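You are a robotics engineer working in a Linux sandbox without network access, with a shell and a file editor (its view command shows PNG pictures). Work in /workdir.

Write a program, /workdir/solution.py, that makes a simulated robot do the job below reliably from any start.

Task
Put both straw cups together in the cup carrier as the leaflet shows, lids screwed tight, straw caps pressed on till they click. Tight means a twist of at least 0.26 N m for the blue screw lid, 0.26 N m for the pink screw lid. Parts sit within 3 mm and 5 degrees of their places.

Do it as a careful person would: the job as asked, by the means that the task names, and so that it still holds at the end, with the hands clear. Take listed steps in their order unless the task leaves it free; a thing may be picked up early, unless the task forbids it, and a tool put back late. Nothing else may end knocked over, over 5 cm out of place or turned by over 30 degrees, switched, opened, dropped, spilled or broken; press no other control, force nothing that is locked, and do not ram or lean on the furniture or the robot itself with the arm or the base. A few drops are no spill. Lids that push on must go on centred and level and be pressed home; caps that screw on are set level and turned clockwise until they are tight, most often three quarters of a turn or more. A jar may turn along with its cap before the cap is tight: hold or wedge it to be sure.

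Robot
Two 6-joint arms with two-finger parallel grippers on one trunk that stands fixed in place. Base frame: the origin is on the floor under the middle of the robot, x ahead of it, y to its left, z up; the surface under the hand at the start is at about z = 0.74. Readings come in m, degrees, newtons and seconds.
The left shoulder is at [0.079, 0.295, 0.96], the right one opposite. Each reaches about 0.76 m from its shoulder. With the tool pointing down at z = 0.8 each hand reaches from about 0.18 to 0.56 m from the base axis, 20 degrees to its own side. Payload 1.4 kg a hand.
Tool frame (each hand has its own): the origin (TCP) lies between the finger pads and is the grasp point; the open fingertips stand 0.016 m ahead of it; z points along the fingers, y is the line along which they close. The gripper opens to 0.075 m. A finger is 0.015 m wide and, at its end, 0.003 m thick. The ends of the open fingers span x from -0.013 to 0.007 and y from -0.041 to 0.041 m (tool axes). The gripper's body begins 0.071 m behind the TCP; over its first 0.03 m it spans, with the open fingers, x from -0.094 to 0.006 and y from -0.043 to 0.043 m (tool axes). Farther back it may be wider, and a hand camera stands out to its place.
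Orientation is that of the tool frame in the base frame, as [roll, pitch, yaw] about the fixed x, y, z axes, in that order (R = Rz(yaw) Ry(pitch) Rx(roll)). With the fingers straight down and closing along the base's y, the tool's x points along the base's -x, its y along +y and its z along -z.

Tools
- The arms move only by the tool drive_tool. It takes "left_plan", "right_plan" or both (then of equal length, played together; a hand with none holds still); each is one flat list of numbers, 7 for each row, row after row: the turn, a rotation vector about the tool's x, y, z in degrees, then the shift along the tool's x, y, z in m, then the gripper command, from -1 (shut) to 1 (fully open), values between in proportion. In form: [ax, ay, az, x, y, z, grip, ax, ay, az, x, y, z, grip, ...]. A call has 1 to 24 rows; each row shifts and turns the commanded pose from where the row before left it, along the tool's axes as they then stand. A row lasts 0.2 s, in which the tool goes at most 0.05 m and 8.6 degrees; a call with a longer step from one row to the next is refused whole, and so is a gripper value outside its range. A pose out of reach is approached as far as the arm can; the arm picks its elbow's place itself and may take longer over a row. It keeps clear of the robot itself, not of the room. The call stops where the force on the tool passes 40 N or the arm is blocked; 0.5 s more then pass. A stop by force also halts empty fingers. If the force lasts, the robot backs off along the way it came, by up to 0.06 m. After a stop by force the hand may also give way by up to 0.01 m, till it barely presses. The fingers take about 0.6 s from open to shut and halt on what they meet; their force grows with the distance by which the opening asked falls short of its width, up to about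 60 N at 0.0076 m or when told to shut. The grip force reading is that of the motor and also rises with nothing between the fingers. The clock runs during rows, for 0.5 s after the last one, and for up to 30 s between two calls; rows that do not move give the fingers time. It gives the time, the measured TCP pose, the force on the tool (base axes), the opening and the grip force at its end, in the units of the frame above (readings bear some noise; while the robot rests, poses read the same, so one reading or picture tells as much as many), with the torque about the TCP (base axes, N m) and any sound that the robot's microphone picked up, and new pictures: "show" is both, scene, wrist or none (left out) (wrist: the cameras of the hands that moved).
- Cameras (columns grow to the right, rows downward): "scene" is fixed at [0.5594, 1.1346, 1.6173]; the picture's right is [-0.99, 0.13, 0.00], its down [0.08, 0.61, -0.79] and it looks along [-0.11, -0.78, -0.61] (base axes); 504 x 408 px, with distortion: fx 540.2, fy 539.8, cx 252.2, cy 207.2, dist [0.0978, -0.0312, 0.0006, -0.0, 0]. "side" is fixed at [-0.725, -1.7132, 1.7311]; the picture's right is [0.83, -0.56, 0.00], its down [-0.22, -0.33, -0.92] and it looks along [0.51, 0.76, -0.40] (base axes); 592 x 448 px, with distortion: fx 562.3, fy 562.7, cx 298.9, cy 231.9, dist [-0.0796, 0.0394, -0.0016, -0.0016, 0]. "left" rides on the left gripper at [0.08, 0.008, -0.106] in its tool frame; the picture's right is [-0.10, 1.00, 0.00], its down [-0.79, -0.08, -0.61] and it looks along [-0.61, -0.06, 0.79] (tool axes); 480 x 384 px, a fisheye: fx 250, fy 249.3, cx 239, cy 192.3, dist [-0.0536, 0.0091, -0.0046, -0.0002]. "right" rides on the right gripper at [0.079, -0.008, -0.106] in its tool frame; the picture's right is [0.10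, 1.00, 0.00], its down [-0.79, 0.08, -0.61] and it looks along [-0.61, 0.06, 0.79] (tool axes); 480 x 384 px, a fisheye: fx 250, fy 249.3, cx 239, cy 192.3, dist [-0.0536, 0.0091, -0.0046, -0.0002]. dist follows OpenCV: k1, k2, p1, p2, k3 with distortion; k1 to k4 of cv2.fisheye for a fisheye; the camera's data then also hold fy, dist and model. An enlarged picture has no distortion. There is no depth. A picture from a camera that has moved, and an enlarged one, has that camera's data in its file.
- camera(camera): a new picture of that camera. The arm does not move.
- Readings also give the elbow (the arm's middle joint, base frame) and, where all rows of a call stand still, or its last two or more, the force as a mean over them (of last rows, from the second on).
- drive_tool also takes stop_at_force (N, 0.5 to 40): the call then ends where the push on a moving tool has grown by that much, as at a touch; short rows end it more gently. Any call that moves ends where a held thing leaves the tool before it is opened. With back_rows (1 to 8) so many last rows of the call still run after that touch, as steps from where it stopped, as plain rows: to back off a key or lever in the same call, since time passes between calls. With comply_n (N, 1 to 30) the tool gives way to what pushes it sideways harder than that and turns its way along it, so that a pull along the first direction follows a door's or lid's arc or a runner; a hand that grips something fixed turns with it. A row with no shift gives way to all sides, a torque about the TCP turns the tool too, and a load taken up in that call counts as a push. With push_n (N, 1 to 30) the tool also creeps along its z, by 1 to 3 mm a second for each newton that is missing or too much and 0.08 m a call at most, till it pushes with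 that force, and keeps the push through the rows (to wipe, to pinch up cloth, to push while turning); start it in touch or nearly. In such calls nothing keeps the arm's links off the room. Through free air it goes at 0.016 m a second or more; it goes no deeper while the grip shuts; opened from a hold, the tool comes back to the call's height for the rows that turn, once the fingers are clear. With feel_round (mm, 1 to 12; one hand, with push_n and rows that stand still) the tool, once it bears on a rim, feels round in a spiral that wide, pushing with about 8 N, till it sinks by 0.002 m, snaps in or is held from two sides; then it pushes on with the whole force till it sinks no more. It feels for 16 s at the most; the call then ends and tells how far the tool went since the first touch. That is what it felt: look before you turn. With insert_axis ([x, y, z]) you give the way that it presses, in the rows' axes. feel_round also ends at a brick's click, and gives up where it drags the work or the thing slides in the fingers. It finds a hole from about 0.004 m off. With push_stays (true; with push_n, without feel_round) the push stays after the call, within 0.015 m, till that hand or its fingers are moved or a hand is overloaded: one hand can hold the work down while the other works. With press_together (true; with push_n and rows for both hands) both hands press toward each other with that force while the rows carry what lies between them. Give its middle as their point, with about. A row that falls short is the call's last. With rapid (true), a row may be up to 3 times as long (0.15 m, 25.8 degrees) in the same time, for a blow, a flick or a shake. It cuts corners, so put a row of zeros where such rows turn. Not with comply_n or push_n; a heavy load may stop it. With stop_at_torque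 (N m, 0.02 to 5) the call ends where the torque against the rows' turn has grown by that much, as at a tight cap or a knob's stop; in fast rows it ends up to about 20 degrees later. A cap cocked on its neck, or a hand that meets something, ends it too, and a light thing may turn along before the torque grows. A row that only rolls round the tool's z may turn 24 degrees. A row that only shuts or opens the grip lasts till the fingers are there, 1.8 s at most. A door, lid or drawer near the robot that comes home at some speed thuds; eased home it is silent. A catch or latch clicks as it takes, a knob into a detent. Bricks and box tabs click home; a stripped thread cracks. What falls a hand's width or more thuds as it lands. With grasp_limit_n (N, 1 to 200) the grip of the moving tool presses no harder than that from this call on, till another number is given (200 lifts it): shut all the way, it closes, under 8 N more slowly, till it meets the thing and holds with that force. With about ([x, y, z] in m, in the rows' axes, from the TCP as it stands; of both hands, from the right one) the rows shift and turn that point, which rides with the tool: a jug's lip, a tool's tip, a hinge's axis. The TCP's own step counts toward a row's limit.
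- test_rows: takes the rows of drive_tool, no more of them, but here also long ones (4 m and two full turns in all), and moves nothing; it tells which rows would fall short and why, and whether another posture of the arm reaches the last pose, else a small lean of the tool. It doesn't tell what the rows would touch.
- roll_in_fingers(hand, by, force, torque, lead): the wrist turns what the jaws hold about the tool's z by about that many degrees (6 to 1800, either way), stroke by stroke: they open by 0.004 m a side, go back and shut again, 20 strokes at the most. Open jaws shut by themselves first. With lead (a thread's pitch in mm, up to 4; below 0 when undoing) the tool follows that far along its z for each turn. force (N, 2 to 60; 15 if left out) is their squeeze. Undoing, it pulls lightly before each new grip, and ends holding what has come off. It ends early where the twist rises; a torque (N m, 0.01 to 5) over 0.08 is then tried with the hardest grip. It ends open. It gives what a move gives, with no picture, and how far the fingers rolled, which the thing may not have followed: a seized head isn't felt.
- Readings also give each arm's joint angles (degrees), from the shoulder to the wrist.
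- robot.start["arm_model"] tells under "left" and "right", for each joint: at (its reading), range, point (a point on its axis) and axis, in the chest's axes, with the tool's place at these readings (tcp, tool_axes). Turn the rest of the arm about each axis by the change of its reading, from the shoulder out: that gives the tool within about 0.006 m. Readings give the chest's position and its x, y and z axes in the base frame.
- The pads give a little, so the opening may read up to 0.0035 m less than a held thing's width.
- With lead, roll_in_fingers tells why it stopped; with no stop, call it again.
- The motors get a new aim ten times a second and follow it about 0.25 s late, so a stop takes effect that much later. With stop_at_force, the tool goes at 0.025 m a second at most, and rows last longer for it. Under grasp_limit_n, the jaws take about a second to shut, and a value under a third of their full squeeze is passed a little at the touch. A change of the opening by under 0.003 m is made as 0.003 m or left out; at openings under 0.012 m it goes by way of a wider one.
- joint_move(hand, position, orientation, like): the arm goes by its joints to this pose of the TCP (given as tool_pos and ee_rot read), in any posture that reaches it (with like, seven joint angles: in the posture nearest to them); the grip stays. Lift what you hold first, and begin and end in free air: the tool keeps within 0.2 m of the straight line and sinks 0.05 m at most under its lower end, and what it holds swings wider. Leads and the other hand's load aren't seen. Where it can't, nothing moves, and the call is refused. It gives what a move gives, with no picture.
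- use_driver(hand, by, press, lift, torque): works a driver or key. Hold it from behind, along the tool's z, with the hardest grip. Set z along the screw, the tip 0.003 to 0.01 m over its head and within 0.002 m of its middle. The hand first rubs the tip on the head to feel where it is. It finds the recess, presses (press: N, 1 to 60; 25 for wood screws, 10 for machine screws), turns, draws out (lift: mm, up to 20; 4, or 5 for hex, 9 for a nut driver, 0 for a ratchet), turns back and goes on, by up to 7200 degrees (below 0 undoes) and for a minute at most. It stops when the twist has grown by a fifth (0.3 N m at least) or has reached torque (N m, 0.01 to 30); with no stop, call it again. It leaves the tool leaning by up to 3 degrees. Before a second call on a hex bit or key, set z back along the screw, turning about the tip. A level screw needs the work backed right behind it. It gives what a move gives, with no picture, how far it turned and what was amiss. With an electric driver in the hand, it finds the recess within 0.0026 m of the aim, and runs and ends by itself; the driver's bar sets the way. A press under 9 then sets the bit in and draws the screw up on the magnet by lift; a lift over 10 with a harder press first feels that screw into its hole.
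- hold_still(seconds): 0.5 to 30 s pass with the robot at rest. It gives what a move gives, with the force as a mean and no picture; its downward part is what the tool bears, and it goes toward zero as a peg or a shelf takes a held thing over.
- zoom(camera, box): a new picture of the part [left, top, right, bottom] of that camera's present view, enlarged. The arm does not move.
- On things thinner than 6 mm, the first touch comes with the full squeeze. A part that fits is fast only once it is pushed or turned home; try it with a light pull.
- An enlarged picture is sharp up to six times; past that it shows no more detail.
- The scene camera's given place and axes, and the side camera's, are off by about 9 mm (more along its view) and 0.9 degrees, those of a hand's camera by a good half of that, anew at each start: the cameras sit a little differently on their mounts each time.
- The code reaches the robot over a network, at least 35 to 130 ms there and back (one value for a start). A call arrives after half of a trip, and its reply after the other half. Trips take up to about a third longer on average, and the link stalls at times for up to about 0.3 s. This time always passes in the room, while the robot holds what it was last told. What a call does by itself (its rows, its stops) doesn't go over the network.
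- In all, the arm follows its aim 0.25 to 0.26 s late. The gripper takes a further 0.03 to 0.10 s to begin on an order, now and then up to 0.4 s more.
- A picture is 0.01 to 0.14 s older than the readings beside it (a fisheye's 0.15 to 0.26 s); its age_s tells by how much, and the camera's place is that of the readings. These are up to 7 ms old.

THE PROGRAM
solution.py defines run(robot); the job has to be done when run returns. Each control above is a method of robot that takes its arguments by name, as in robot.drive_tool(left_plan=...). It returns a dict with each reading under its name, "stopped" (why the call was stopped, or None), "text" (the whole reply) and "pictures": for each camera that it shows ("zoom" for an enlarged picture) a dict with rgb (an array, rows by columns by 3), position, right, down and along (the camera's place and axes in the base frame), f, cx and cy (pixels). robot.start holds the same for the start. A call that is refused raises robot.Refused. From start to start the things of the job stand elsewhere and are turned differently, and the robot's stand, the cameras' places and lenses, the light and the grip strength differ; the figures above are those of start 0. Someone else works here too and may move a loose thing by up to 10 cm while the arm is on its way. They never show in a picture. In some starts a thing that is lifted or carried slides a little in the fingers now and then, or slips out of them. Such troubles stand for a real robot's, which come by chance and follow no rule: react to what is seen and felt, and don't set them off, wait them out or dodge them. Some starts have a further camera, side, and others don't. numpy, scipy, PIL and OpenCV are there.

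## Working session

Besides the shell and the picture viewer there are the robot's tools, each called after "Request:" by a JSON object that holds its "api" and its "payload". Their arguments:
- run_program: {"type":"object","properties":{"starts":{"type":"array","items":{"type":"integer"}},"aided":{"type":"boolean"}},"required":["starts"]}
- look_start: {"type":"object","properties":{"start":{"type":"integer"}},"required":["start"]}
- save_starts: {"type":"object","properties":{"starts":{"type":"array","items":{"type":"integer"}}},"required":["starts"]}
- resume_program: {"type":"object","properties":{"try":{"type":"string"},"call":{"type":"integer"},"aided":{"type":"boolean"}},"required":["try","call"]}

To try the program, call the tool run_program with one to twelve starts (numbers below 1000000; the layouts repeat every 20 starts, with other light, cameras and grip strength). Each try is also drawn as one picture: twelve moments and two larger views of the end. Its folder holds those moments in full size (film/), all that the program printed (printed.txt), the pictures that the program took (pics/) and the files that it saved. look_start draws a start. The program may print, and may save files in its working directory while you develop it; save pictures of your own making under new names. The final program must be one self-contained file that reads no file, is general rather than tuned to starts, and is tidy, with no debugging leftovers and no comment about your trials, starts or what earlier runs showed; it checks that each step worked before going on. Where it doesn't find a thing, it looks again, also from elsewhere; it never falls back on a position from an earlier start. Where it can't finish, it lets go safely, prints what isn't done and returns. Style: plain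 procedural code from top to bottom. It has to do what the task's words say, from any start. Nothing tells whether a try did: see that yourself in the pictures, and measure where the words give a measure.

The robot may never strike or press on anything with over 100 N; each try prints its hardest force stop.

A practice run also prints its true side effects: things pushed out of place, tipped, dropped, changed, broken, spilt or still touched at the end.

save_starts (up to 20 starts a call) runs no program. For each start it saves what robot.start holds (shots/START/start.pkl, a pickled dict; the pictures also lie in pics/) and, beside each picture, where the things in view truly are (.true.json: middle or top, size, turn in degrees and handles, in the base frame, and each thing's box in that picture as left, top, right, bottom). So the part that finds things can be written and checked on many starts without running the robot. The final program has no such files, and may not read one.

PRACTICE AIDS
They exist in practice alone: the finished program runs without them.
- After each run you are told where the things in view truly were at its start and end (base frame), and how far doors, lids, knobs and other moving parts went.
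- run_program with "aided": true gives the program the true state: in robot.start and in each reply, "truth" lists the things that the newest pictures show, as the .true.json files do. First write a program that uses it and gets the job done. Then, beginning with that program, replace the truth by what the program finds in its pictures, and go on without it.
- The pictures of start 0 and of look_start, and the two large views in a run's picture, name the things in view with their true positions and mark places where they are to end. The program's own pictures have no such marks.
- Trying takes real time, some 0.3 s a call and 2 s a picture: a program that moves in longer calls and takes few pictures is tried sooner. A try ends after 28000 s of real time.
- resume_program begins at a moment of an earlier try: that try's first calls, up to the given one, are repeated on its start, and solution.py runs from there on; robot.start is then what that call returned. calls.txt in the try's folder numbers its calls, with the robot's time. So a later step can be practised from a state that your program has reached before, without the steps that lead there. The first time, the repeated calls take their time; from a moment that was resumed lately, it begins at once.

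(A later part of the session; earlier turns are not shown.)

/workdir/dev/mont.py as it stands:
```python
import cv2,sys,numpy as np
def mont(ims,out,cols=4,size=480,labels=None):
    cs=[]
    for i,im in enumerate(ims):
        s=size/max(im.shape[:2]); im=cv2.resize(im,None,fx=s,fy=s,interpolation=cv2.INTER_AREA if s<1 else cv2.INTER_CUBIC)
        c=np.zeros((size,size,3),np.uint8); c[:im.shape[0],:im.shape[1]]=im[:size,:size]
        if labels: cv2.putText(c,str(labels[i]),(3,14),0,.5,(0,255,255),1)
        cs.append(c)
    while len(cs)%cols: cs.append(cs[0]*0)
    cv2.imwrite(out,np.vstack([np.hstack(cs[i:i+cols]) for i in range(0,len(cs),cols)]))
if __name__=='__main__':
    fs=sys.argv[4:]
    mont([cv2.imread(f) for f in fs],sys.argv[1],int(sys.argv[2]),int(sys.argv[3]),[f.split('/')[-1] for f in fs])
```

```bash
cd /workdir; cat src/g_skills.py; cat dev/hook.py dev/e13.py
```

```text
# ---------------------------------------------------------------- picking and setting

BUMPER_SQUEEZED = 0.051
GRIP_FORCE = {"cup": 30, "basket": 25, "lid": 40, "straw": 35, "cap": 30}
TOLERANCE = {"bumper": 0.001, "cup": 0.001, "basket": 0.001, "lid": 0.0008, "straw": 0.0006, "cap": 0.0006}
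# How far over its seat a part may come to rest before it is let go or fastened.
PROUD = {"bumper": 0, "cup": 0, "basket": 0.004, "lid": 0.0055, "straw": 0, "cap": 0.001}
# Where to aim, in millimetres across and along the jaws, as one try follows another.
AIMS = [(0, 0), (0, 0), (1, 0), (-1, 0), (0, 1), (0, -1), (2, 0), (-2, 0)]


def pinch_point(tool):
    return tool[0] + PINCH * tool[1][:, 2]


def close_up(name, point):
    return point, WIDTH[things[name]["kind"]] / 2 + 0.018


def reach(robot, hand, goal, within):
    """Move to a pose through free air, and again while the readings say that it was missed."""
    for _ in range(3):
        if np.linalg.norm(pinch_point(true_pose(hand)) - pinch_point(goal)) < within:
            break
        move(robot, hand, goal)


def expect(robot, name, hand, *spots):
    """Look at a part that stands somewhere."""
    if name not in look(robot, hand, *spots):
        things[name]["lost"] = True
        raise Trouble("it is not where it was")


def holding(hand, kind):
    return kind == "bumper" or arms[hand]["gap"] > WIDTH[kind] - 0.0055


def pinch(robot, name, grip, force):
    """Shut the fingers on a part, which then rides with the hand."""
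    part, hand = things[name], grip.hand
    if part["kind"] == "bumper":
        set_gap(robot, hand, BUMPER_SQUEEZED)
    else:
        shut(robot, hand, force)
    if not holding(hand, part["kind"]):
        part["lost"] = True
        raise Trouble("the fingers missed it")
    p, R = compose(inverse(true_pose(hand)), part["pose"])
    part.update(held=hand, grip=grip, in_hand=(p - point_on((p, R), grip.height) * [0, 1, 0], R), pivot=grip.height, loose=3)


def let_go(robot, name, gap):
    part = things[name]
    hand = part["held"]
    part.update(held=None, pivot=0, doubt=freedom(part, 2, 8))
    jostled(name)
    set_gap(robot, hand, gap)


def approach(robot, name, grip, spin, hover=HOVER):
    """Bring the open fingers round a part. The other hand makes room, unless it holds something."""
    hand = grip.hand

    def over(height):
        return shifted(grasp_pose(things[name]["pose"], grip, spin), height * UP)

    if arms[other_hand(hand)]["grip"] > -1:
        park(robot, other_hand(hand))
    arms[hand]["grip"] = 2 * opening(things[name]["kind"], grip.skew) / WIDE_OPEN - 1
    travel(robot, hand, over(hover))
    expect(robot, name, hand, (pinch_point(over(0)), 0.05))
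    if np.linalg.norm((true_pose(hand)[0] - over(0)[0])[:2]) > 0.004:
        move(robot, hand, over(hover - 0.008))
    move(robot, hand, over(0.002))
    expect(robot, name, hand)
    reach(robot, hand, over(0), 0.0016)


def check_hold(robot, name, *spots):
    """Look at a held part and make sure that it is still there. Returns the names of the things seen."""
    part = things[name]
    hand, kind = part["held"], part["kind"]
    seen = look(robot, hand, *spots) if holding(hand, kind) else []
    if name not in seen and part["loose"] < 1 and holding(hand, kind):
        part["loose"] = 3
        seen = look(robot, hand, *spots)
    if not holding(hand, kind) or kind == "bumper" and name not in seen:
        part.update(pose=resting(kind, pinch_point(true_pose(hand))), lost=True)
        let_go(robot, name, opening(kind))
        raise Trouble("it has slipped out of the fingers")
    return seen


def held_pose(name):
    return compose(true_pose(things[name]["held"]), things[name]["in_hand"])


def pick(robot, name, grip, spin):
    """Grip a part and lift it clear."""
    part = things[name]
    approach(robot, name, grip, spin)
    pinch(robot, name, grip, GRIP_FORCE.get(part["kind"]))
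    jostled(name)
    lift = way_out(part["kind"], part["on"])
    part.update(on=None, turned=0)
    move(robot, grip.hand, shifted(true_pose(grip.hand), lift * UP), 0.07)
    check_hold(robot, name, close_up(name, held_pose(name)[0]))


def tool_for(name, pose, like):
    """The tool pose, turned much like another, that puts a held part at a pose."""
    p, R = things[name]["in_hand"]
    turned = swing(like[1] @ R[:, 2], pose[1][:, 2]) @ like[1]
    return pose[0] - turned @ p, turned


def withdraw(robot, name):
    """Let go of a part, take the fingers up and see how it has come to rest."""
    part = things[name]
    hand, height = part["held"], PINCH_HEIGHT[part["kind"]]
    let_go(robot, name, max(arms[hand]["gap"], WIDTH[part["kind"]]) + 0.014)
    rise(robot, hand, 0.035)
    if part["on"]:
        part.update(pivot=height, doubt=doubt_of([2, 2, 0], [2, 2, 2]))
    expect(robot, name, hand, close_up(name, point_on(part["pose"], height)))


def set_down(robot, name, places):
    """Leave a held part on the table, at the first of some poses that the hand can reach."""
    part = things[name]
    hand, grip = part["held"], part["grip"]
    for pose in places:
        for _, spin in grips_at(name, pose, None, [grip]).values():
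            travel(robot, hand, shifted(grasp_pose(pose, grip, spin), 0.025 * UP))
            check_hold(robot, name)
            follow(robot, {hand: line(hand, shifted(grasp_pose(pose, grip, spin), -0.001 * UP))}, 0.04)
            part["pose"] = pose
            withdraw(robot, name)
            return
    raise Trouble("there is no place to set it down")


def put_aside(robot, name):
    """Leave a held part at any free place, standing if it can stand."""
    kind, spots = things[name]["kind"], free_spots(name)
    rests = [(heading, 90) for heading in range(0, 360, 30)]
    rests.insert(len(rests) * (kind == "straw"), (0, 0))
    set_down(robot, name, (resting(kind, spot, *rest) for rest in rests for spot in spots))


def landing(name, aim):
    """Where a held part's foot lands beside a point if the shoulder alone lowers it, and its height over it.

    Also how a degree of each joint changes these three, and the foot's shift for each metre of height.
    """
    hand, foot = things[name]["held"], held_pose(name)[0]
    points, axes, _ = chain(hand, joints_for(hand, true_pose(hand)))
    moves = np.radians(np.cross(axes, foot - points))
    arc = moves[1] / moves[1, 2]
    along_arc = np.eye(3) - np.outer(arc * [1, 1, 0], UP)
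    return along_arc @ (foot - aim), moves @ along_arc.T, arc


def nudge(robot, hand, offset, effects):
    """Cancel a small offset with the one or two joints that can do so most exactly."""
    options = []
    for joints in [*combinations((0, 2, 3, 4, 5), 1), *combinations((0, 2, 3, 4, 5), 2)]:
        turns, lever = np.zeros(6), effects[list(joints), :2]
        turns[list(joints)] = np.linalg.solve(lever @ lever.T + 0.0004 ** 2 * np.eye(len(joints)), -lever @ offset[:2])
        after = offset + turns @ effects
        slop = (turns != 0) * np.where(turns * arms[hand]["lag"] > 0, 0.04, 0.1) * np.linalg.norm(effects[:, :2], axis=1)
        spoilt = np.r_[after[:2], slop, 0.0003 * turns, max(0, abs(after[2] - 0.0045) - 0.002)]
        options.append((spoilt @ spoilt, turns))
    turns = min(options, key=lambda option: option[0])[1]
    trace("   nudge", 1000 * offset, turns)
    turn_joints(robot, hand, turns)
    arms[hand]["aim"] = arms[hand]["q"] + arms[hand]["lag"] + SAG


def watch_mouth(robot, name):
    """Look at a held part and at the opening that it is to enter. Returns where that is."""
    rim = ENTRY[things[name]["kind"]]
    seen = check_hold(robot, name, close_up(name, point_on(seat_of(name), rim)))
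    if lost(BASE[name]) or not set(seen) & set(stack_under(BASE[name])):
        things["carrier"]["lost"] = True
        raise Trouble("its place is not where it was")
    return point_on(seat_of(name), rim)


def align(robot, name, like, bias):
    """Bring a held part just over its opening, looking at both until they line up."""
    hand, kind = things[name]["held"], things[name]["kind"]
    for _ in range(5):
        aim = watch_mouth(robot, name) + bias
        offset, _, arc = landing(name, aim)
        miss, lean = np.hypot(*offset[:2]), angle(held_pose(name)[1][:, 2], UP)
        trace("align", name, 1000 * offset, round(lean, 1), "in hand", 1000 * things[name]["in_hand"][0])
        if miss > 0.045:
            raise Trouble("its place has moved")
        if miss > 0.004 or lean > 2.5 or not 0.001 < offset[2] < 0.008:
            over = tool_for(name, (aim + 0.0045 * arc, np.eye(3)), like)
            if miss > 0.005 or lean > 4:
                move(robot, hand, shifted(over, 0.007 * UP))
            move(robot, hand, over, 0.05)
        elif miss < TOLERANCE[kind]:
            return
        for _ in range(3):
            offset, effects, _ = landing(name, aim)
            if np.hypot(*offset[:2]) < 0.6 * TOLERANCE[kind]:
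                break
            nudge(robot, hand, offset, effects)


def enter(robot, name, like):
    """Lower a lined-up part into its opening and on to its seat. Returns whether it got there."""
    part = things[name]
    hand, kind = part["held"], part["kind"]
    mouth = point_on(seat_of(name), ENTRY[kind])
    for most in (0.016, 0.004):
        offset, effects, _ = landing(name, mouth)
        if offset[2] > -0.0045:
            turn_joints(robot, hand, np.eye(6)[1] * -min(0.006 + offset[2], most) / effects[1, 2])
    for depth, least in ((0.006, 0.0015), (0.016, 0.008))[:1 + (ENTRY[kind] > 0.025)]:
        if depth > 0.006:
            follow(robot, {hand: line(hand, tool_for(name, (mouth - depth * UP, np.eye(3)), like))}, 0.04)
        part["loose"] = 0.7
        jostled(BASE[name], 0.7)
        mouth = watch_mouth(robot, name)
        miss = held_pose(name)[0] - mouth
        trace("entering", name, 1000 * miss, arms[hand]["force"])
        if miss[2] > -least or np.hypot(*miss[:2]) > 0.005:
            return False
    for slack in (0.003, 0.006):
        follow(robot, {hand: line(hand, tool_for(name, shifted(seat_of(name), -0.001 * UP), like))}, 0.06)
        trace("down", name, 1000 * (held_pose(name)[0] - seat_of(name)[0]), arms[hand]["force"])
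        if (held_pose(name)[0] - seat_of(name)[0])[2] < PROUD[kind] + slack:
            return True
    return False


def lift_out(robot, name):
    """Take a held part up till it is clear of its opening."""
    part = things[name]
    above = held_pose(name)[0] - seat_of(name)[0]
    lift = way_out(part["kind"], BASE[name]) - above[2] if np.hypot(*above[:2]) < 0.05 else 0
    rise(robot, part["held"], max(lift, 0.012))
    part["loose"] = 3
    jostled(BASE[name])


def insert(robot, name):
    """Carry a held part to its opening, put it in and let go."""
    part, seat = things[name], seat_of(name)
    axis = part["in_hand"][1][:, 2]
    grip = part["grip"]._replace(tilt=np.degrees(np.arctan2(-axis[0], -axis[2])))
    ways = {} if grip.skew else grips_at(name, seat, BASE[name], [grip])
    if not ways:
        raise Trouble("this grip does not reach its place")
    like = grasp_pose(seat, grip, ways[grip][1])
    peek = -0.03 * like[1][:, 2] * [1, 1, 0] * (part["kind"] == "cap")
    travel(robot, part["held"], tool_for(name, shifted(seat, way_out(part["kind"], BASE[name]) * UP + peek), like))
    part["loose"] = 3
    jaws = unit(like[1][:, 1] * [1, 1, 0])
    for across, along in AIMS:
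        align(robot, name, like, (across * np.cross(UP, jaws) + along * jaws) / 1000)
        if enter(robot, name, like):
            part.update(pose=shifted(seat_of(name), thread_left(name) * UP), on=BASE[name])
            withdraw(robot, name)
            return
        lift_out(robot, name)
    raise Trouble("it does not go in")


def settled(name):
    """Whether a part rests on its seat. If so, the map takes the part's height and axis from that."""
    part, seat = things[name], seat_of(name)[0]
    kind, height = part["kind"], PINCH_HEIGHT[part["kind"]]
    miss, lean = point_on(part["pose"], height) - seat - height * UP, angle(part["pose"][1][:, 2], UP)
    if part["on"] == BASE[name]:  # dev
        trace("settled?", name, 1000 * miss, round(lean, 1))
    astray = np.hypot(*miss[:2]) > (0.008 if kind == "lid" else 0.004)
    amiss = astray or abs(miss[2] - PROUD[kind] / 2) > PROUD[kind] / 2 + 0.004 or lean > 5
    if part["on"] != BASE[name] or amiss and not part.get("turned"):
        return False
    miss[2] = thread_left(name)
    part.update(pose=(seat + miss, np.eye(3)), pivot=0, doubt=freedom(part, 1))
    return True


# ---------------------------------------------------------------- fastening
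# A lid is run down its thread with one hand; once it is snug, the cup turns along. Then the other
# hand holds the cup. The twist that is read holds the wrist's friction too, so twice the least is asked.

TIGHT = 0.26
THREAD_TURN = 455
THREAD_HEIGHT = 0.0045
FREE_TURNING = 560


def thread_left(name):
    """How far a lid has yet to sink on its thread."""
    part = things[name]
    return (part["kind"] == "lid") * THREAD_HEIGHT * max(0, 1 - part.get("turned", 0) / THREAD_TURN)


def arc(name, grip, first, last):
    """The path along which a grip turns round a lid."""
    spins = np.linspace(first, last, 2 + int(abs(last - first) / 3))
    return {grip.hand: [joints_for(grip.hand, grasp_pose(things[name]["pose"], grip, spin)) for spin in spins]}


def regrip(robot, name, grip, spin, first):
    """Let go of a lid and take the fingers back to where a stroke begins."""
    let_go(robot, name, WIDE_OPEN)
    move_freely(robot, arc(name, grip, spin, first))
    expect(robot, name, grip.hand)
    reach(robot, grip.hand, grasp_pose(things[name]["pose"], grip, first), 0.0016)


def screw(robot, name):
    """Turn a lid clockwise in long strokes, pressing the cup down so that it stays."""
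    lid = things[name]
    grip, first, last = plan_stroke(name)
    trace("screw", grip, first, last)
    approach(robot, name, grip, first)
    while True:
        pinch(robot, name, grip, 60)
        last = max(last, first - 20 - FREE_TURNING + lid["turned"])
        follow(robot, arc(name, grip, first, last), force=14)
        trace("   turned", arms[grip.hand]["force"], arms[grip.hand]["torque"])
        lid["turned"] += first - last
        lid["pose"] = np.r_[lid["pose"][0][:2], seat_of(name)[0][2] + thread_left(name)], np.eye(3)
        unload(robot, grip.hand)
        trace("stroke", lid["turned"], lid["pose"][0])
        if lid["turned"] >= FREE_TURNING:
            break
        regrip(robot, name, grip, last, first)
    withdraw(robot, name)


def wring(robot, poses, twist):
    """Command the holding and the turning hand to their poses, each set ahead by its side of a twist."""
    aims = {}
    for (hand, pose), side in zip(poses.items(), (-1, 1)):
        q = true_joints(hand, pose)
        aims[hand] = np.linspace(arms[hand]["aim"], q + SAG + deflection(hand, q, 0, side * twist), 3)[1:]
        arms[hand]["lag"] = np.zeros(6)
    send(robot, aims)


def tighten(robot, name):
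    """Hold a cup with one hand and turn its lid with the other, step by step, until it is tight."""
    lid = things[name]
    hold, side, grip, first = plan_tightening(name)
    holder, hand = hold.hand, grip.hand
    approach(robot, name, hold, side, HOLD_HOVER)
    shut(robot, holder, 35)
    jostled(name)
    if not holding(holder, "cup"):
        raise Trouble("the fingers missed its cup")
    approach(robot, name, grip, first)
    for _ in range(15):
        pinch(robot, name, grip, 60)
        fixed, (p, R), axis, twist = true_pose(holder), true_pose(hand), lid["pose"][0], 0
        for turn in np.arange(3, SHORT_STROKE + 4, 2.5):
            wring(robot, {holder: fixed, hand: (axis + about("z", -turn) @ (p - axis), about("z", -turn) @ R)}, twist)
            twist = max(0, arms[hand]["torque"][2])
            trace("   wring", turn, arms[hand]["force"], arms[hand]["torque"], arms[holder]["force"], arms[holder]["torque"], arms[hand]["gap"], arms[holder]["gap"], 1000 * (true_pose(holder)[0] - fixed[0]), 1000 * (true_pose(hand)[0] - p))
            if twist > 2 * TIGHT:
                lid["tight"] = True
                break
        wring(robot, {holder: fixed, hand: true_pose(hand)}, 0)
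        trace("stroke", turn, twist)
        if lid.get("tight"):
            break
        regrip(robot, name, grip, first - turn, first)
    withdraw(robot, name)
    park(robot, hand)
    set_gap(robot, holder, WIDE_OPEN)
    rise(robot, holder, HOLD_HOVER)


def click(robot, name):
    """Take a cap anew from above and press it down, ever harder, until it is heard to snap on."""
    cap = things[name]
    ways = grips_at(name, cap["pose"], cap["on"], [Grip(hand, 0.013, tilt) for hand in HANDS for tilt in range(-20, 60, 5)])
    if not ways:
        raise Trouble("no hand can press it")
    grip = min(ways, key=lambda grip: ways[grip][0] + abs(grip.tilt - 5) / 5)
    hand = grip.hand
    trace("click", grip, ways[grip])
    approach(robot, name, grip, ways[grip][1])
    pinch(robot, name, grip, 50)
    pose = true_pose(hand)
    for force in (12, 20, 28, 34, 39):
        press(robot, hand, force, pose)
        trace("   press", force, arms[hand]["force"])
        if snapped() or arms[hand]["force"][2] > 34:
            break
    unload(robot, hand, pose)
    withdraw(robot, name)


def snapped():
    return any("snap" in sound or "click" in sound for sound in heard)




import pickle,time,re,os
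np.set_printoptions(precision=2,suppress=True,linewidth=170,legacy='1.25')
DEV=dict(n=0,t=0,log=[],truth=[],t0=time.time(),limit=1100,troubles=0,most=4)
import sys,types
_m=types.ModuleType('gripmod'); _m.Grip=Grip; Grip.__module__='gripmod'; sys.modules['gripmod']=_m
def light_state():
    return dict(things=things,arms=arms,fixes=errors.get('fixes'),heard=heard,n=DEV['n'])
def trace(*a):
    print(f"[{DEV['n']} {DEV['t']:.0f}s]",*a)
    if a[0]=='STATE':
        pickle.dump(light_state(),open(f'state_{DEV["n"]}.pkl','wb'))
        if a[1] in BASE: truth(a[1])
    if a[0] in('align','entering','stroke'): truth(*([a[1],BASE[a[1]]] if a[1] in BASE else [f'{c} {k}' for c in COLOURS for k in('lid','cup')]))
def load_state(path):
    s=pickle.load(open(path,'rb')); things.update(s['things']); arms.update(s['arms']); heard[:]=s['heard']; DEV['n']=s['n']
    errors.clear(); learn(s['fixes'])
    for t in things.values(): t.setdefault('turned',0)
def truth(*names):
    names=['basket' if 'basket' in n else n.replace(' lid',' screw lid').replace(' cap',' straw cap') for n in names]
    out=[f"{t['name']} {t['centre'][:2]} z{t['foot_top_z'][0]} yaw {t['yaw']:.0f} t{t['tilt']}" for n in names for t in DEV['truth'] if t['name'].endswith(n)]
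    if out: print('        truth',' | '.join(out))
class Spy:
    def __init__(s,robot): s.r=robot; s.start=robot.start; s.Refused=robot.Refused
    def __getattr__(s,name):
        def call(**kw):
            if DEV['t']>DEV['limit'] or DEV['troubles']>DEV['most']: raise RuntimeError('dev limit')
            r=getattr(s.r,name)(**kw); DEV['n']+=1; DEV['t']=r.get('time_s',DEV['t'])
            if r.get('truth') and name=='camera': DEV['truth']=r['truth']
            extra=[l for l in r['text'].split('\n') if not re.match(r'(time_s|left|right|chest|[\d.]+ times)',l) and l.strip()]
            if extra and name not in('camera','zoom'): trace('   TEXT',' | '.join(extra)[:300])
            DEV['log'].append((DEV['n'],name,{k:v for k,v in r.items() if k not in('pictures','truth','text')},{h:arms[h]['aim'].copy() for h in arms}))
            return r
        return call
_take_in,_fit=take_in,fit
def fit(views,doubt,items,*a):
    DEV['items']=items; return _fit(views,doubt,items,*a)
def take_in(view):
    pickle.dump((light_state(),view,DEV['truth']),open(f'view_{DEV["n"]:03d}.pkl','wb'))
    _take_in(view); m=[n for n,t in things.items() if t['lost']]; d=twist_between(view['expected'],view['tool'])
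    trace('  look',view['hand'][0],'innov',np.r_[np.degrees(d[:3]),1000*d[3:]].round(1),' '.join(f"{i['name'].replace('blue ','b').replace('pink ','p')}:{i['shown'][0]}/{support(i):.1f}" for i in DEV['items'] if i['shown'][0]>=10),'LOST %s'%m if m else '')
def guarded(f):
    def run(robot):
        robot=Spy(robot)
        try: f(robot)
        finally:
            pickle.dump(DEV['log'],open('log.pkl','wb')); trace('real',round(time.time()-DEV['t0']))
    return run
def go_on(robot,path,first):
    load_state(path); names=[f'{c} {k}' for k in PROFILE for c in COLOURS]
    for name in names[names.index(first[0]):names.index(first[-1])+1]:
        if 'bumper' in name or things[BASE[name]].get('home'): assemble(robot,name)
_recover=recover
def recover(robot,name):
    DEV['troubles']+=1; return _recover(robot,name)
def resumed(robot,paths,first):
    pic=list(robot.start['pictures'].values())[-1]
    def far(path):
        s=pickle.load(open(path,'rb'))
        return min(np.linalg.norm(compose(tool_at(h,s['arms'][h]['q']),nominal_mount(h))[0]-pic['position']) for h in HANDS)
    path=min(paths,key=far); print('from',path,round(far(path),4)); go_on(robot,path,first)
def run(robot):
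    resumed(robot,['/workdir/runs/019_start45/state_276.pkl','/workdir/runs/019_start40/state_311.pkl'],['blue lid','pink cap'])
```

```bash
cd /workdir; ls dev runs; cat dev/t36.py dev/load.py
```

```text
dev:
ba.pkl
cam.py
common.py
e1.py
e10.py
e11.py
e12.py
e13.py
e2.py
e3.py
e4.py
e5.py
e6.py
e7.py
e8.py
e9.py
final.sh
fit0.py
hook.py
kin.py
load.py
log.sh
mk.sh
mock.py
mont.py
src_old_0900
stops.pkl
t1.py
t10.py
t11.py
t12.py
t13.py
t14.py
t15.py
t16.py
t17.py
t18.py
t19.py
t2.py
t20.py
t21.py
t22.py
t23.py
t24.py
t25.py
t26.py
t27.py
t28.py
t29.py
t3.py
t30.py
t31.py
t32.py
t33.py
t34.py
t35.py
t36.py
t37.py
t38.py
t39.py
t4.py
t40.py
t41.py
t5.py
t6.py
t7.py
t8.py
t9.py
x.py

runs:
002_start5
003_start5
004_start5
005_start0
005_start1
005_start2
006_start5
007_start5
008_start5
009_start5
010_start5
011_start5
012_start5
013_start5
014_start3
014_start4
015_start20
015_start21
016_start22
016_start23
016_start24
016_start25
016_start26
016_start27
016_start28
016_start29
016_start30
016_start31
017_start32
017_start33
017_start34
017_start35
017_start36
017_start37
017_start38
017_start39
018_start40
018_start45
019_start40
019_start45
020_start45
exec(open('/workdir/dev/t29.py').read())
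# replay: error of (held part - base) against the truth, in views near the mouth
def tname(n): return {'carrier':'cup carrier','stand':'straw stand'}.get(n,'fruit basket' if 'basket' in n else n.replace(' lid',' screw lid').replace(' cap',' straw cap'))
def true_of(tr,n,near):
    c=[np.array(t['centre']) for t in tr if t['name']==tname(n)]
    return min(c,key=lambda x:np.linalg.norm(x-near)) if c else None
for a in sys.argv:
    if '=' in a: exec(a)
E={}; miss=0; tot=0; t0=time.time()
for run_ in [a for a in sys.argv[1:] if a[0]=='0']:
    for f in sorted(glob.glob(f'/workdir/runs/{run_}/view_*.pkl')):
        n=int(f[-7:-4])
        if run_=='019_start40' and (137<=n<=142 or 320<n<355): continue
        v,tr=load_view(f); h=held_by(v['hand'])
        if not h or things[h]['on'] or np.linalg.norm((held_pose(h)[0]-seat_of(h)[0])[:2])>.03 or lost(BASE[h]): continue
        take_in(v); m=[]; b=BASE[h]; tot+=1; miss+=b not in v['seen']
        A,B=true_of(tr,h,middle(things[h])),true_of(tr,b,middle(things[b]))
        if A is None or B is None: continue
        e=1000*((middle(dict(things[h],pose=held_pose(h)))-middle(things[b]))-(A-B))
        if b=='carrier':
            T=[t for t in tr if t['name']=='cup carrier'][0]; e=1000*((middle(dict(things[h],pose=held_pose(h)))-middle(things[b]))@things[b]['pose'][1]-(A-B)@about('z',T['yaw']))
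        f=unit((middle(things[b])-compose(v['tool'],v['mount'])[0])*[1,1,0]) if b!='carrier' else np.array([1.,0,0]); e=np.array([e@f,e@np.cross(UP,f),e[2]])
        z=1000*(held_pose(h)[0]-seat_of(h)[0])[2]-1000*ENTRY[things[h]['kind']]
        E.setdefault(things[h]['kind']+(' in' if z<-1 else ''),[]).append(e)
        if '-p' in sys.argv or np.linalg.norm(e)>3.5: print(run_,n,h,round(z,1),e.round(1),round(angle(held_pose(h)[1][:,2],UP),1),[t['tilt'] for t in tr if np.allclose(t['centre'],A)],m if b in m else '')
for k,e in E.items(): e=np.array(e); print(f'{k:10s}',len(e),'mean',e.mean(0).round(1),'sd',e.std(0).round(1),'xy rms',np.sqrt((e[:,:2]**2).sum(1).mean()).round(2),'max',np.hypot(*e[:,:2].T).max().round(1))
e=np.vstack(list(E.values())); print('all xy',np.sqrt((e[:,:2]**2).sum(1).mean()).round(2),'z',np.sqrt((e[:,2]**2).mean()).round(2),'base unseen',miss,'of',tot,f'{time.time()-t0:.0f}s')
import sys,glob,pickle,json,time
sys.path.insert(0,'/workdir/dev')
for _f in sorted(glob.glob('/workdir/src/*.py')): exec(compile(open(_f).read(),_f,'exec'))
from mont import mont
exec(open('/workdir/dev/common.py').read())
V='-v' in sys.argv
def trace(*a):
    if V: print(*a)
def truth_of(start):
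    seen={}
    for f in glob.glob(f'/workdir/shots/{start%20}/pics/*.true.json'):
        for t in json.load(open(f))['things']: seen[(t['name'],tuple(t['centre']))]=t
    return from_truth([seen[k] for k in sorted(seen)])
def set_state(s):
    things.clear(); things.update(s['things']); arms.update(s['arms']); errors.clear(); learn(s['fixes'])

import types
_m=types.ModuleType('gripmod'); _m.Grip=Grip; Grip.__module__='gripmod'; sys.modules['gripmod']=_m
np.set_printoptions(precision=2,suppress=True,linewidth=190,legacy='1.25')
```

```bash
cd /workdir; cp -r src src_v2; export OMP_NUM_THREADS=1 OPENBLAS_NUM_THREADS=1; cat dev/t29.py; (python3 dev/t36.py 019_start40 019_start45 | tail -14) & (python3 dev/t36.py 020_start45 | tail -30) ; wait
```

```text
exec(open('/workdir/dev/load.py').read())
_fit=fit; LAST={}
def fit(views,doubt,items,*a):
    r=_fit(views,doubt,items,*a); LAST['items']=items
    if V and len(items)>1:
        d=twist_between(views[0]['expected'],views[0]['tool']); print('   fit',a[0],np.r_[np.degrees(d[:3]),1000*d[3:]].round(1),'prior',np.r_[np.degrees(np.diag(doubt)[:3]**.5),1000*np.diag(doubt)[3:]**.5].round(1),brief(items))
    return r
def brief(items): return ' '.join(f"{i['name'].replace('blue ','b').replace('pink ','p')}:{i['shown'][0]}/{support(i):.1f}" for i in items if i['shown'][0]>=15)
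def load_view(path):
    st,v,tr=pickle.load(open(path,'rb')); set_state(st); v.setdefault('other',np.zeros((0,4)))
    return v,tr
def marked(v,k,items,size=480,crop=None):
    pic=v['pictures'][k]; cam=compose(v['tool'],v['mount'])
    P,own,off,st,sl=match(dict(v,pictures=[pic]),items,[],2)
    h,w=pic['rgb'].shape[:2]; c,r=crop or (np.array([w,h])/2,max(h,w)/2); sc=size/2/r
    M=np.array([[sc,0,size/2-c[0]*sc],[0,sc,size/2-c[1]*sc]]); im=cv2.warpAffine(pic['rgb'][:,:,::-1].copy(),M,(size,size),flags=cv2.INTER_CUBIC)
    for u,o,g in zip(pixels(pic,cam,P),off,st): cv2.circle(im,tuple(np.round((M@[*u,1])*16).astype(int)),18,(0,255,0) if g>0 and abs(o)<1 else (255,0,0),-1,cv2.LINE_AA,4)
    return im[::-1,::-1].copy()
if __name__=='__main__' and sys.argv[0].endswith('t29.py'):
    tiles=[]
    for n in [a for a in sys.argv[2:] if a[0]!='-']:
        v,tr=load_view(f'/workdir/runs/{sys.argv[1]}/view_{int(n.rstrip("zb")):03d}.pkl'); t0=time.time(); m=take_in(v)
        items=[trial_item(v,k) for k in known(v['hand']) if k!='leaflet']
        print(n,f'{time.time()-t0:.2f}s',brief(LAST['items']),m)
        if n[-1]!='z': tiles.append(marked(v,0,items,480))
        if n[-1] in 'zb': tiles.append(marked(v,len(v['pictures'])-1,items,480))
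    mont(tiles,'/workdir/v/s.jpg',min(3,len(tiles)),480)
020_start45 369 pink lid 1.1 [3.6 1.3 0.6] 1.1 [2] 
020_start45 372 pink lid 10.6 [3.5 0.9 1.1] 2.2 [3] 
020_start45 378 pink lid 4.3 [5.4 0.1 0.8] 0.4 [2] 
020_start45 382 pink lid 0.3 [ 5.3 -0.1  0.8] 0.2 [1] 
020_start45 385 pink lid 12.1 [5.3 0.2 1.6] 0.8 [1] 
020_start45 391 pink lid 2.5 [4.7 0.2 1. ] 0.3 [1] 
020_start45 396 pink lid 2.6 [5.1 0.4 1.1] 0.5 [2] 
020_start45 400 pink lid 0.9 [5.  0.3 0.4] 0.8 [2] 
020_start45 403 pink lid 16.3 [4.6 0.1 0.8] 0.3 [1] 
020_start45 406 pink lid 6.9 [5.2 0.2 1.4] 0.5 [1] 
020_start45 409 pink lid -5.0 [ 4.  -0.3  1.5] 1.0 [2] 
020_start45 485 blue straw 14.3 [ 3.6  0.4 -5.7] 0.4 [1] 
020_start45 491 blue straw 5.8 [ 2.9  0.1 -6.2] 0.4 [0] 
020_start45 496 blue straw 3.4 [ 3.2  0.5 -6.6] 0.2 [1] 
020_start45 499 blue straw -3.8 [ 2.8  0.3 -6.8] 1.1 [1] 
020_start45 502 blue straw -15.6 [ 1.   0.1 -5.6] 0.7 [0] 
lid        14 mean [4.  0.6 0.9] sd [1.5 0.6 0.3] xy rms 4.33 max 5.4
lid in     1 mean [ 4.  -0.3  1.5] sd [0. 0. 0.] xy rms 4.01 max 4.0
straw      8 mean [ 0.4  0.1 -1.4] sd [2.2 0.4 3.7] xy rms 2.29 max 3.7
straw in   4 mean [ 0.   0.1 -2.7] sd [2.  0.2 3.6] xy rms 2.0 max 2.8
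all xy 3.53 z 2.86 base unseen 0 of 27 8s
019_start40 64 pink bumper 15.7 [ 4.4 -0.8  2.3] 0.4 [2] 
019_start40 306 blue lid -3.1 [-1.5 -0.5  3.4] 0.7 [1] 
bumper     12 mean [ 0.1 -0.2 -0.2] sd [1.3 0.4 1.2] xy rms 1.42 max 4.5
bumper in  4 mean [ 0.6 -0.5 -0.7] sd [0.6 0.6 0.6] xy rms 1.17 max 1.7
cup        14 mean [ 1.1  0.4 -1. ] sd [0.4 0.3 0.6] xy rms 1.3 max 1.9
cup in     6 mean [ 1.5 -0.1  0.1] sd [0.4 0.2 1.3] xy rms 1.61 max 2.1
basket     15 mean [ 1.4 -0.8  0.3] sd [0.6 0.5 0.6] xy rms 1.84 max 3.2
basket in  9 mean [ 1.3 -0.2  0.2] sd [0.9 0.9 0.3] xy rms 1.86 max 3.0
lid        5 mean [-0.4 -0.3  1.2] sd [0.2 0.6 0.4] xy rms 0.77 max 1.2
lid in     2 mean [-0.8 -0.1  2.8] sd [0.7 0.4 0.6] xy rms 1.16 max 1.6
all xy 1.53 z 1.1 base unseen 1 of 67 19s
```

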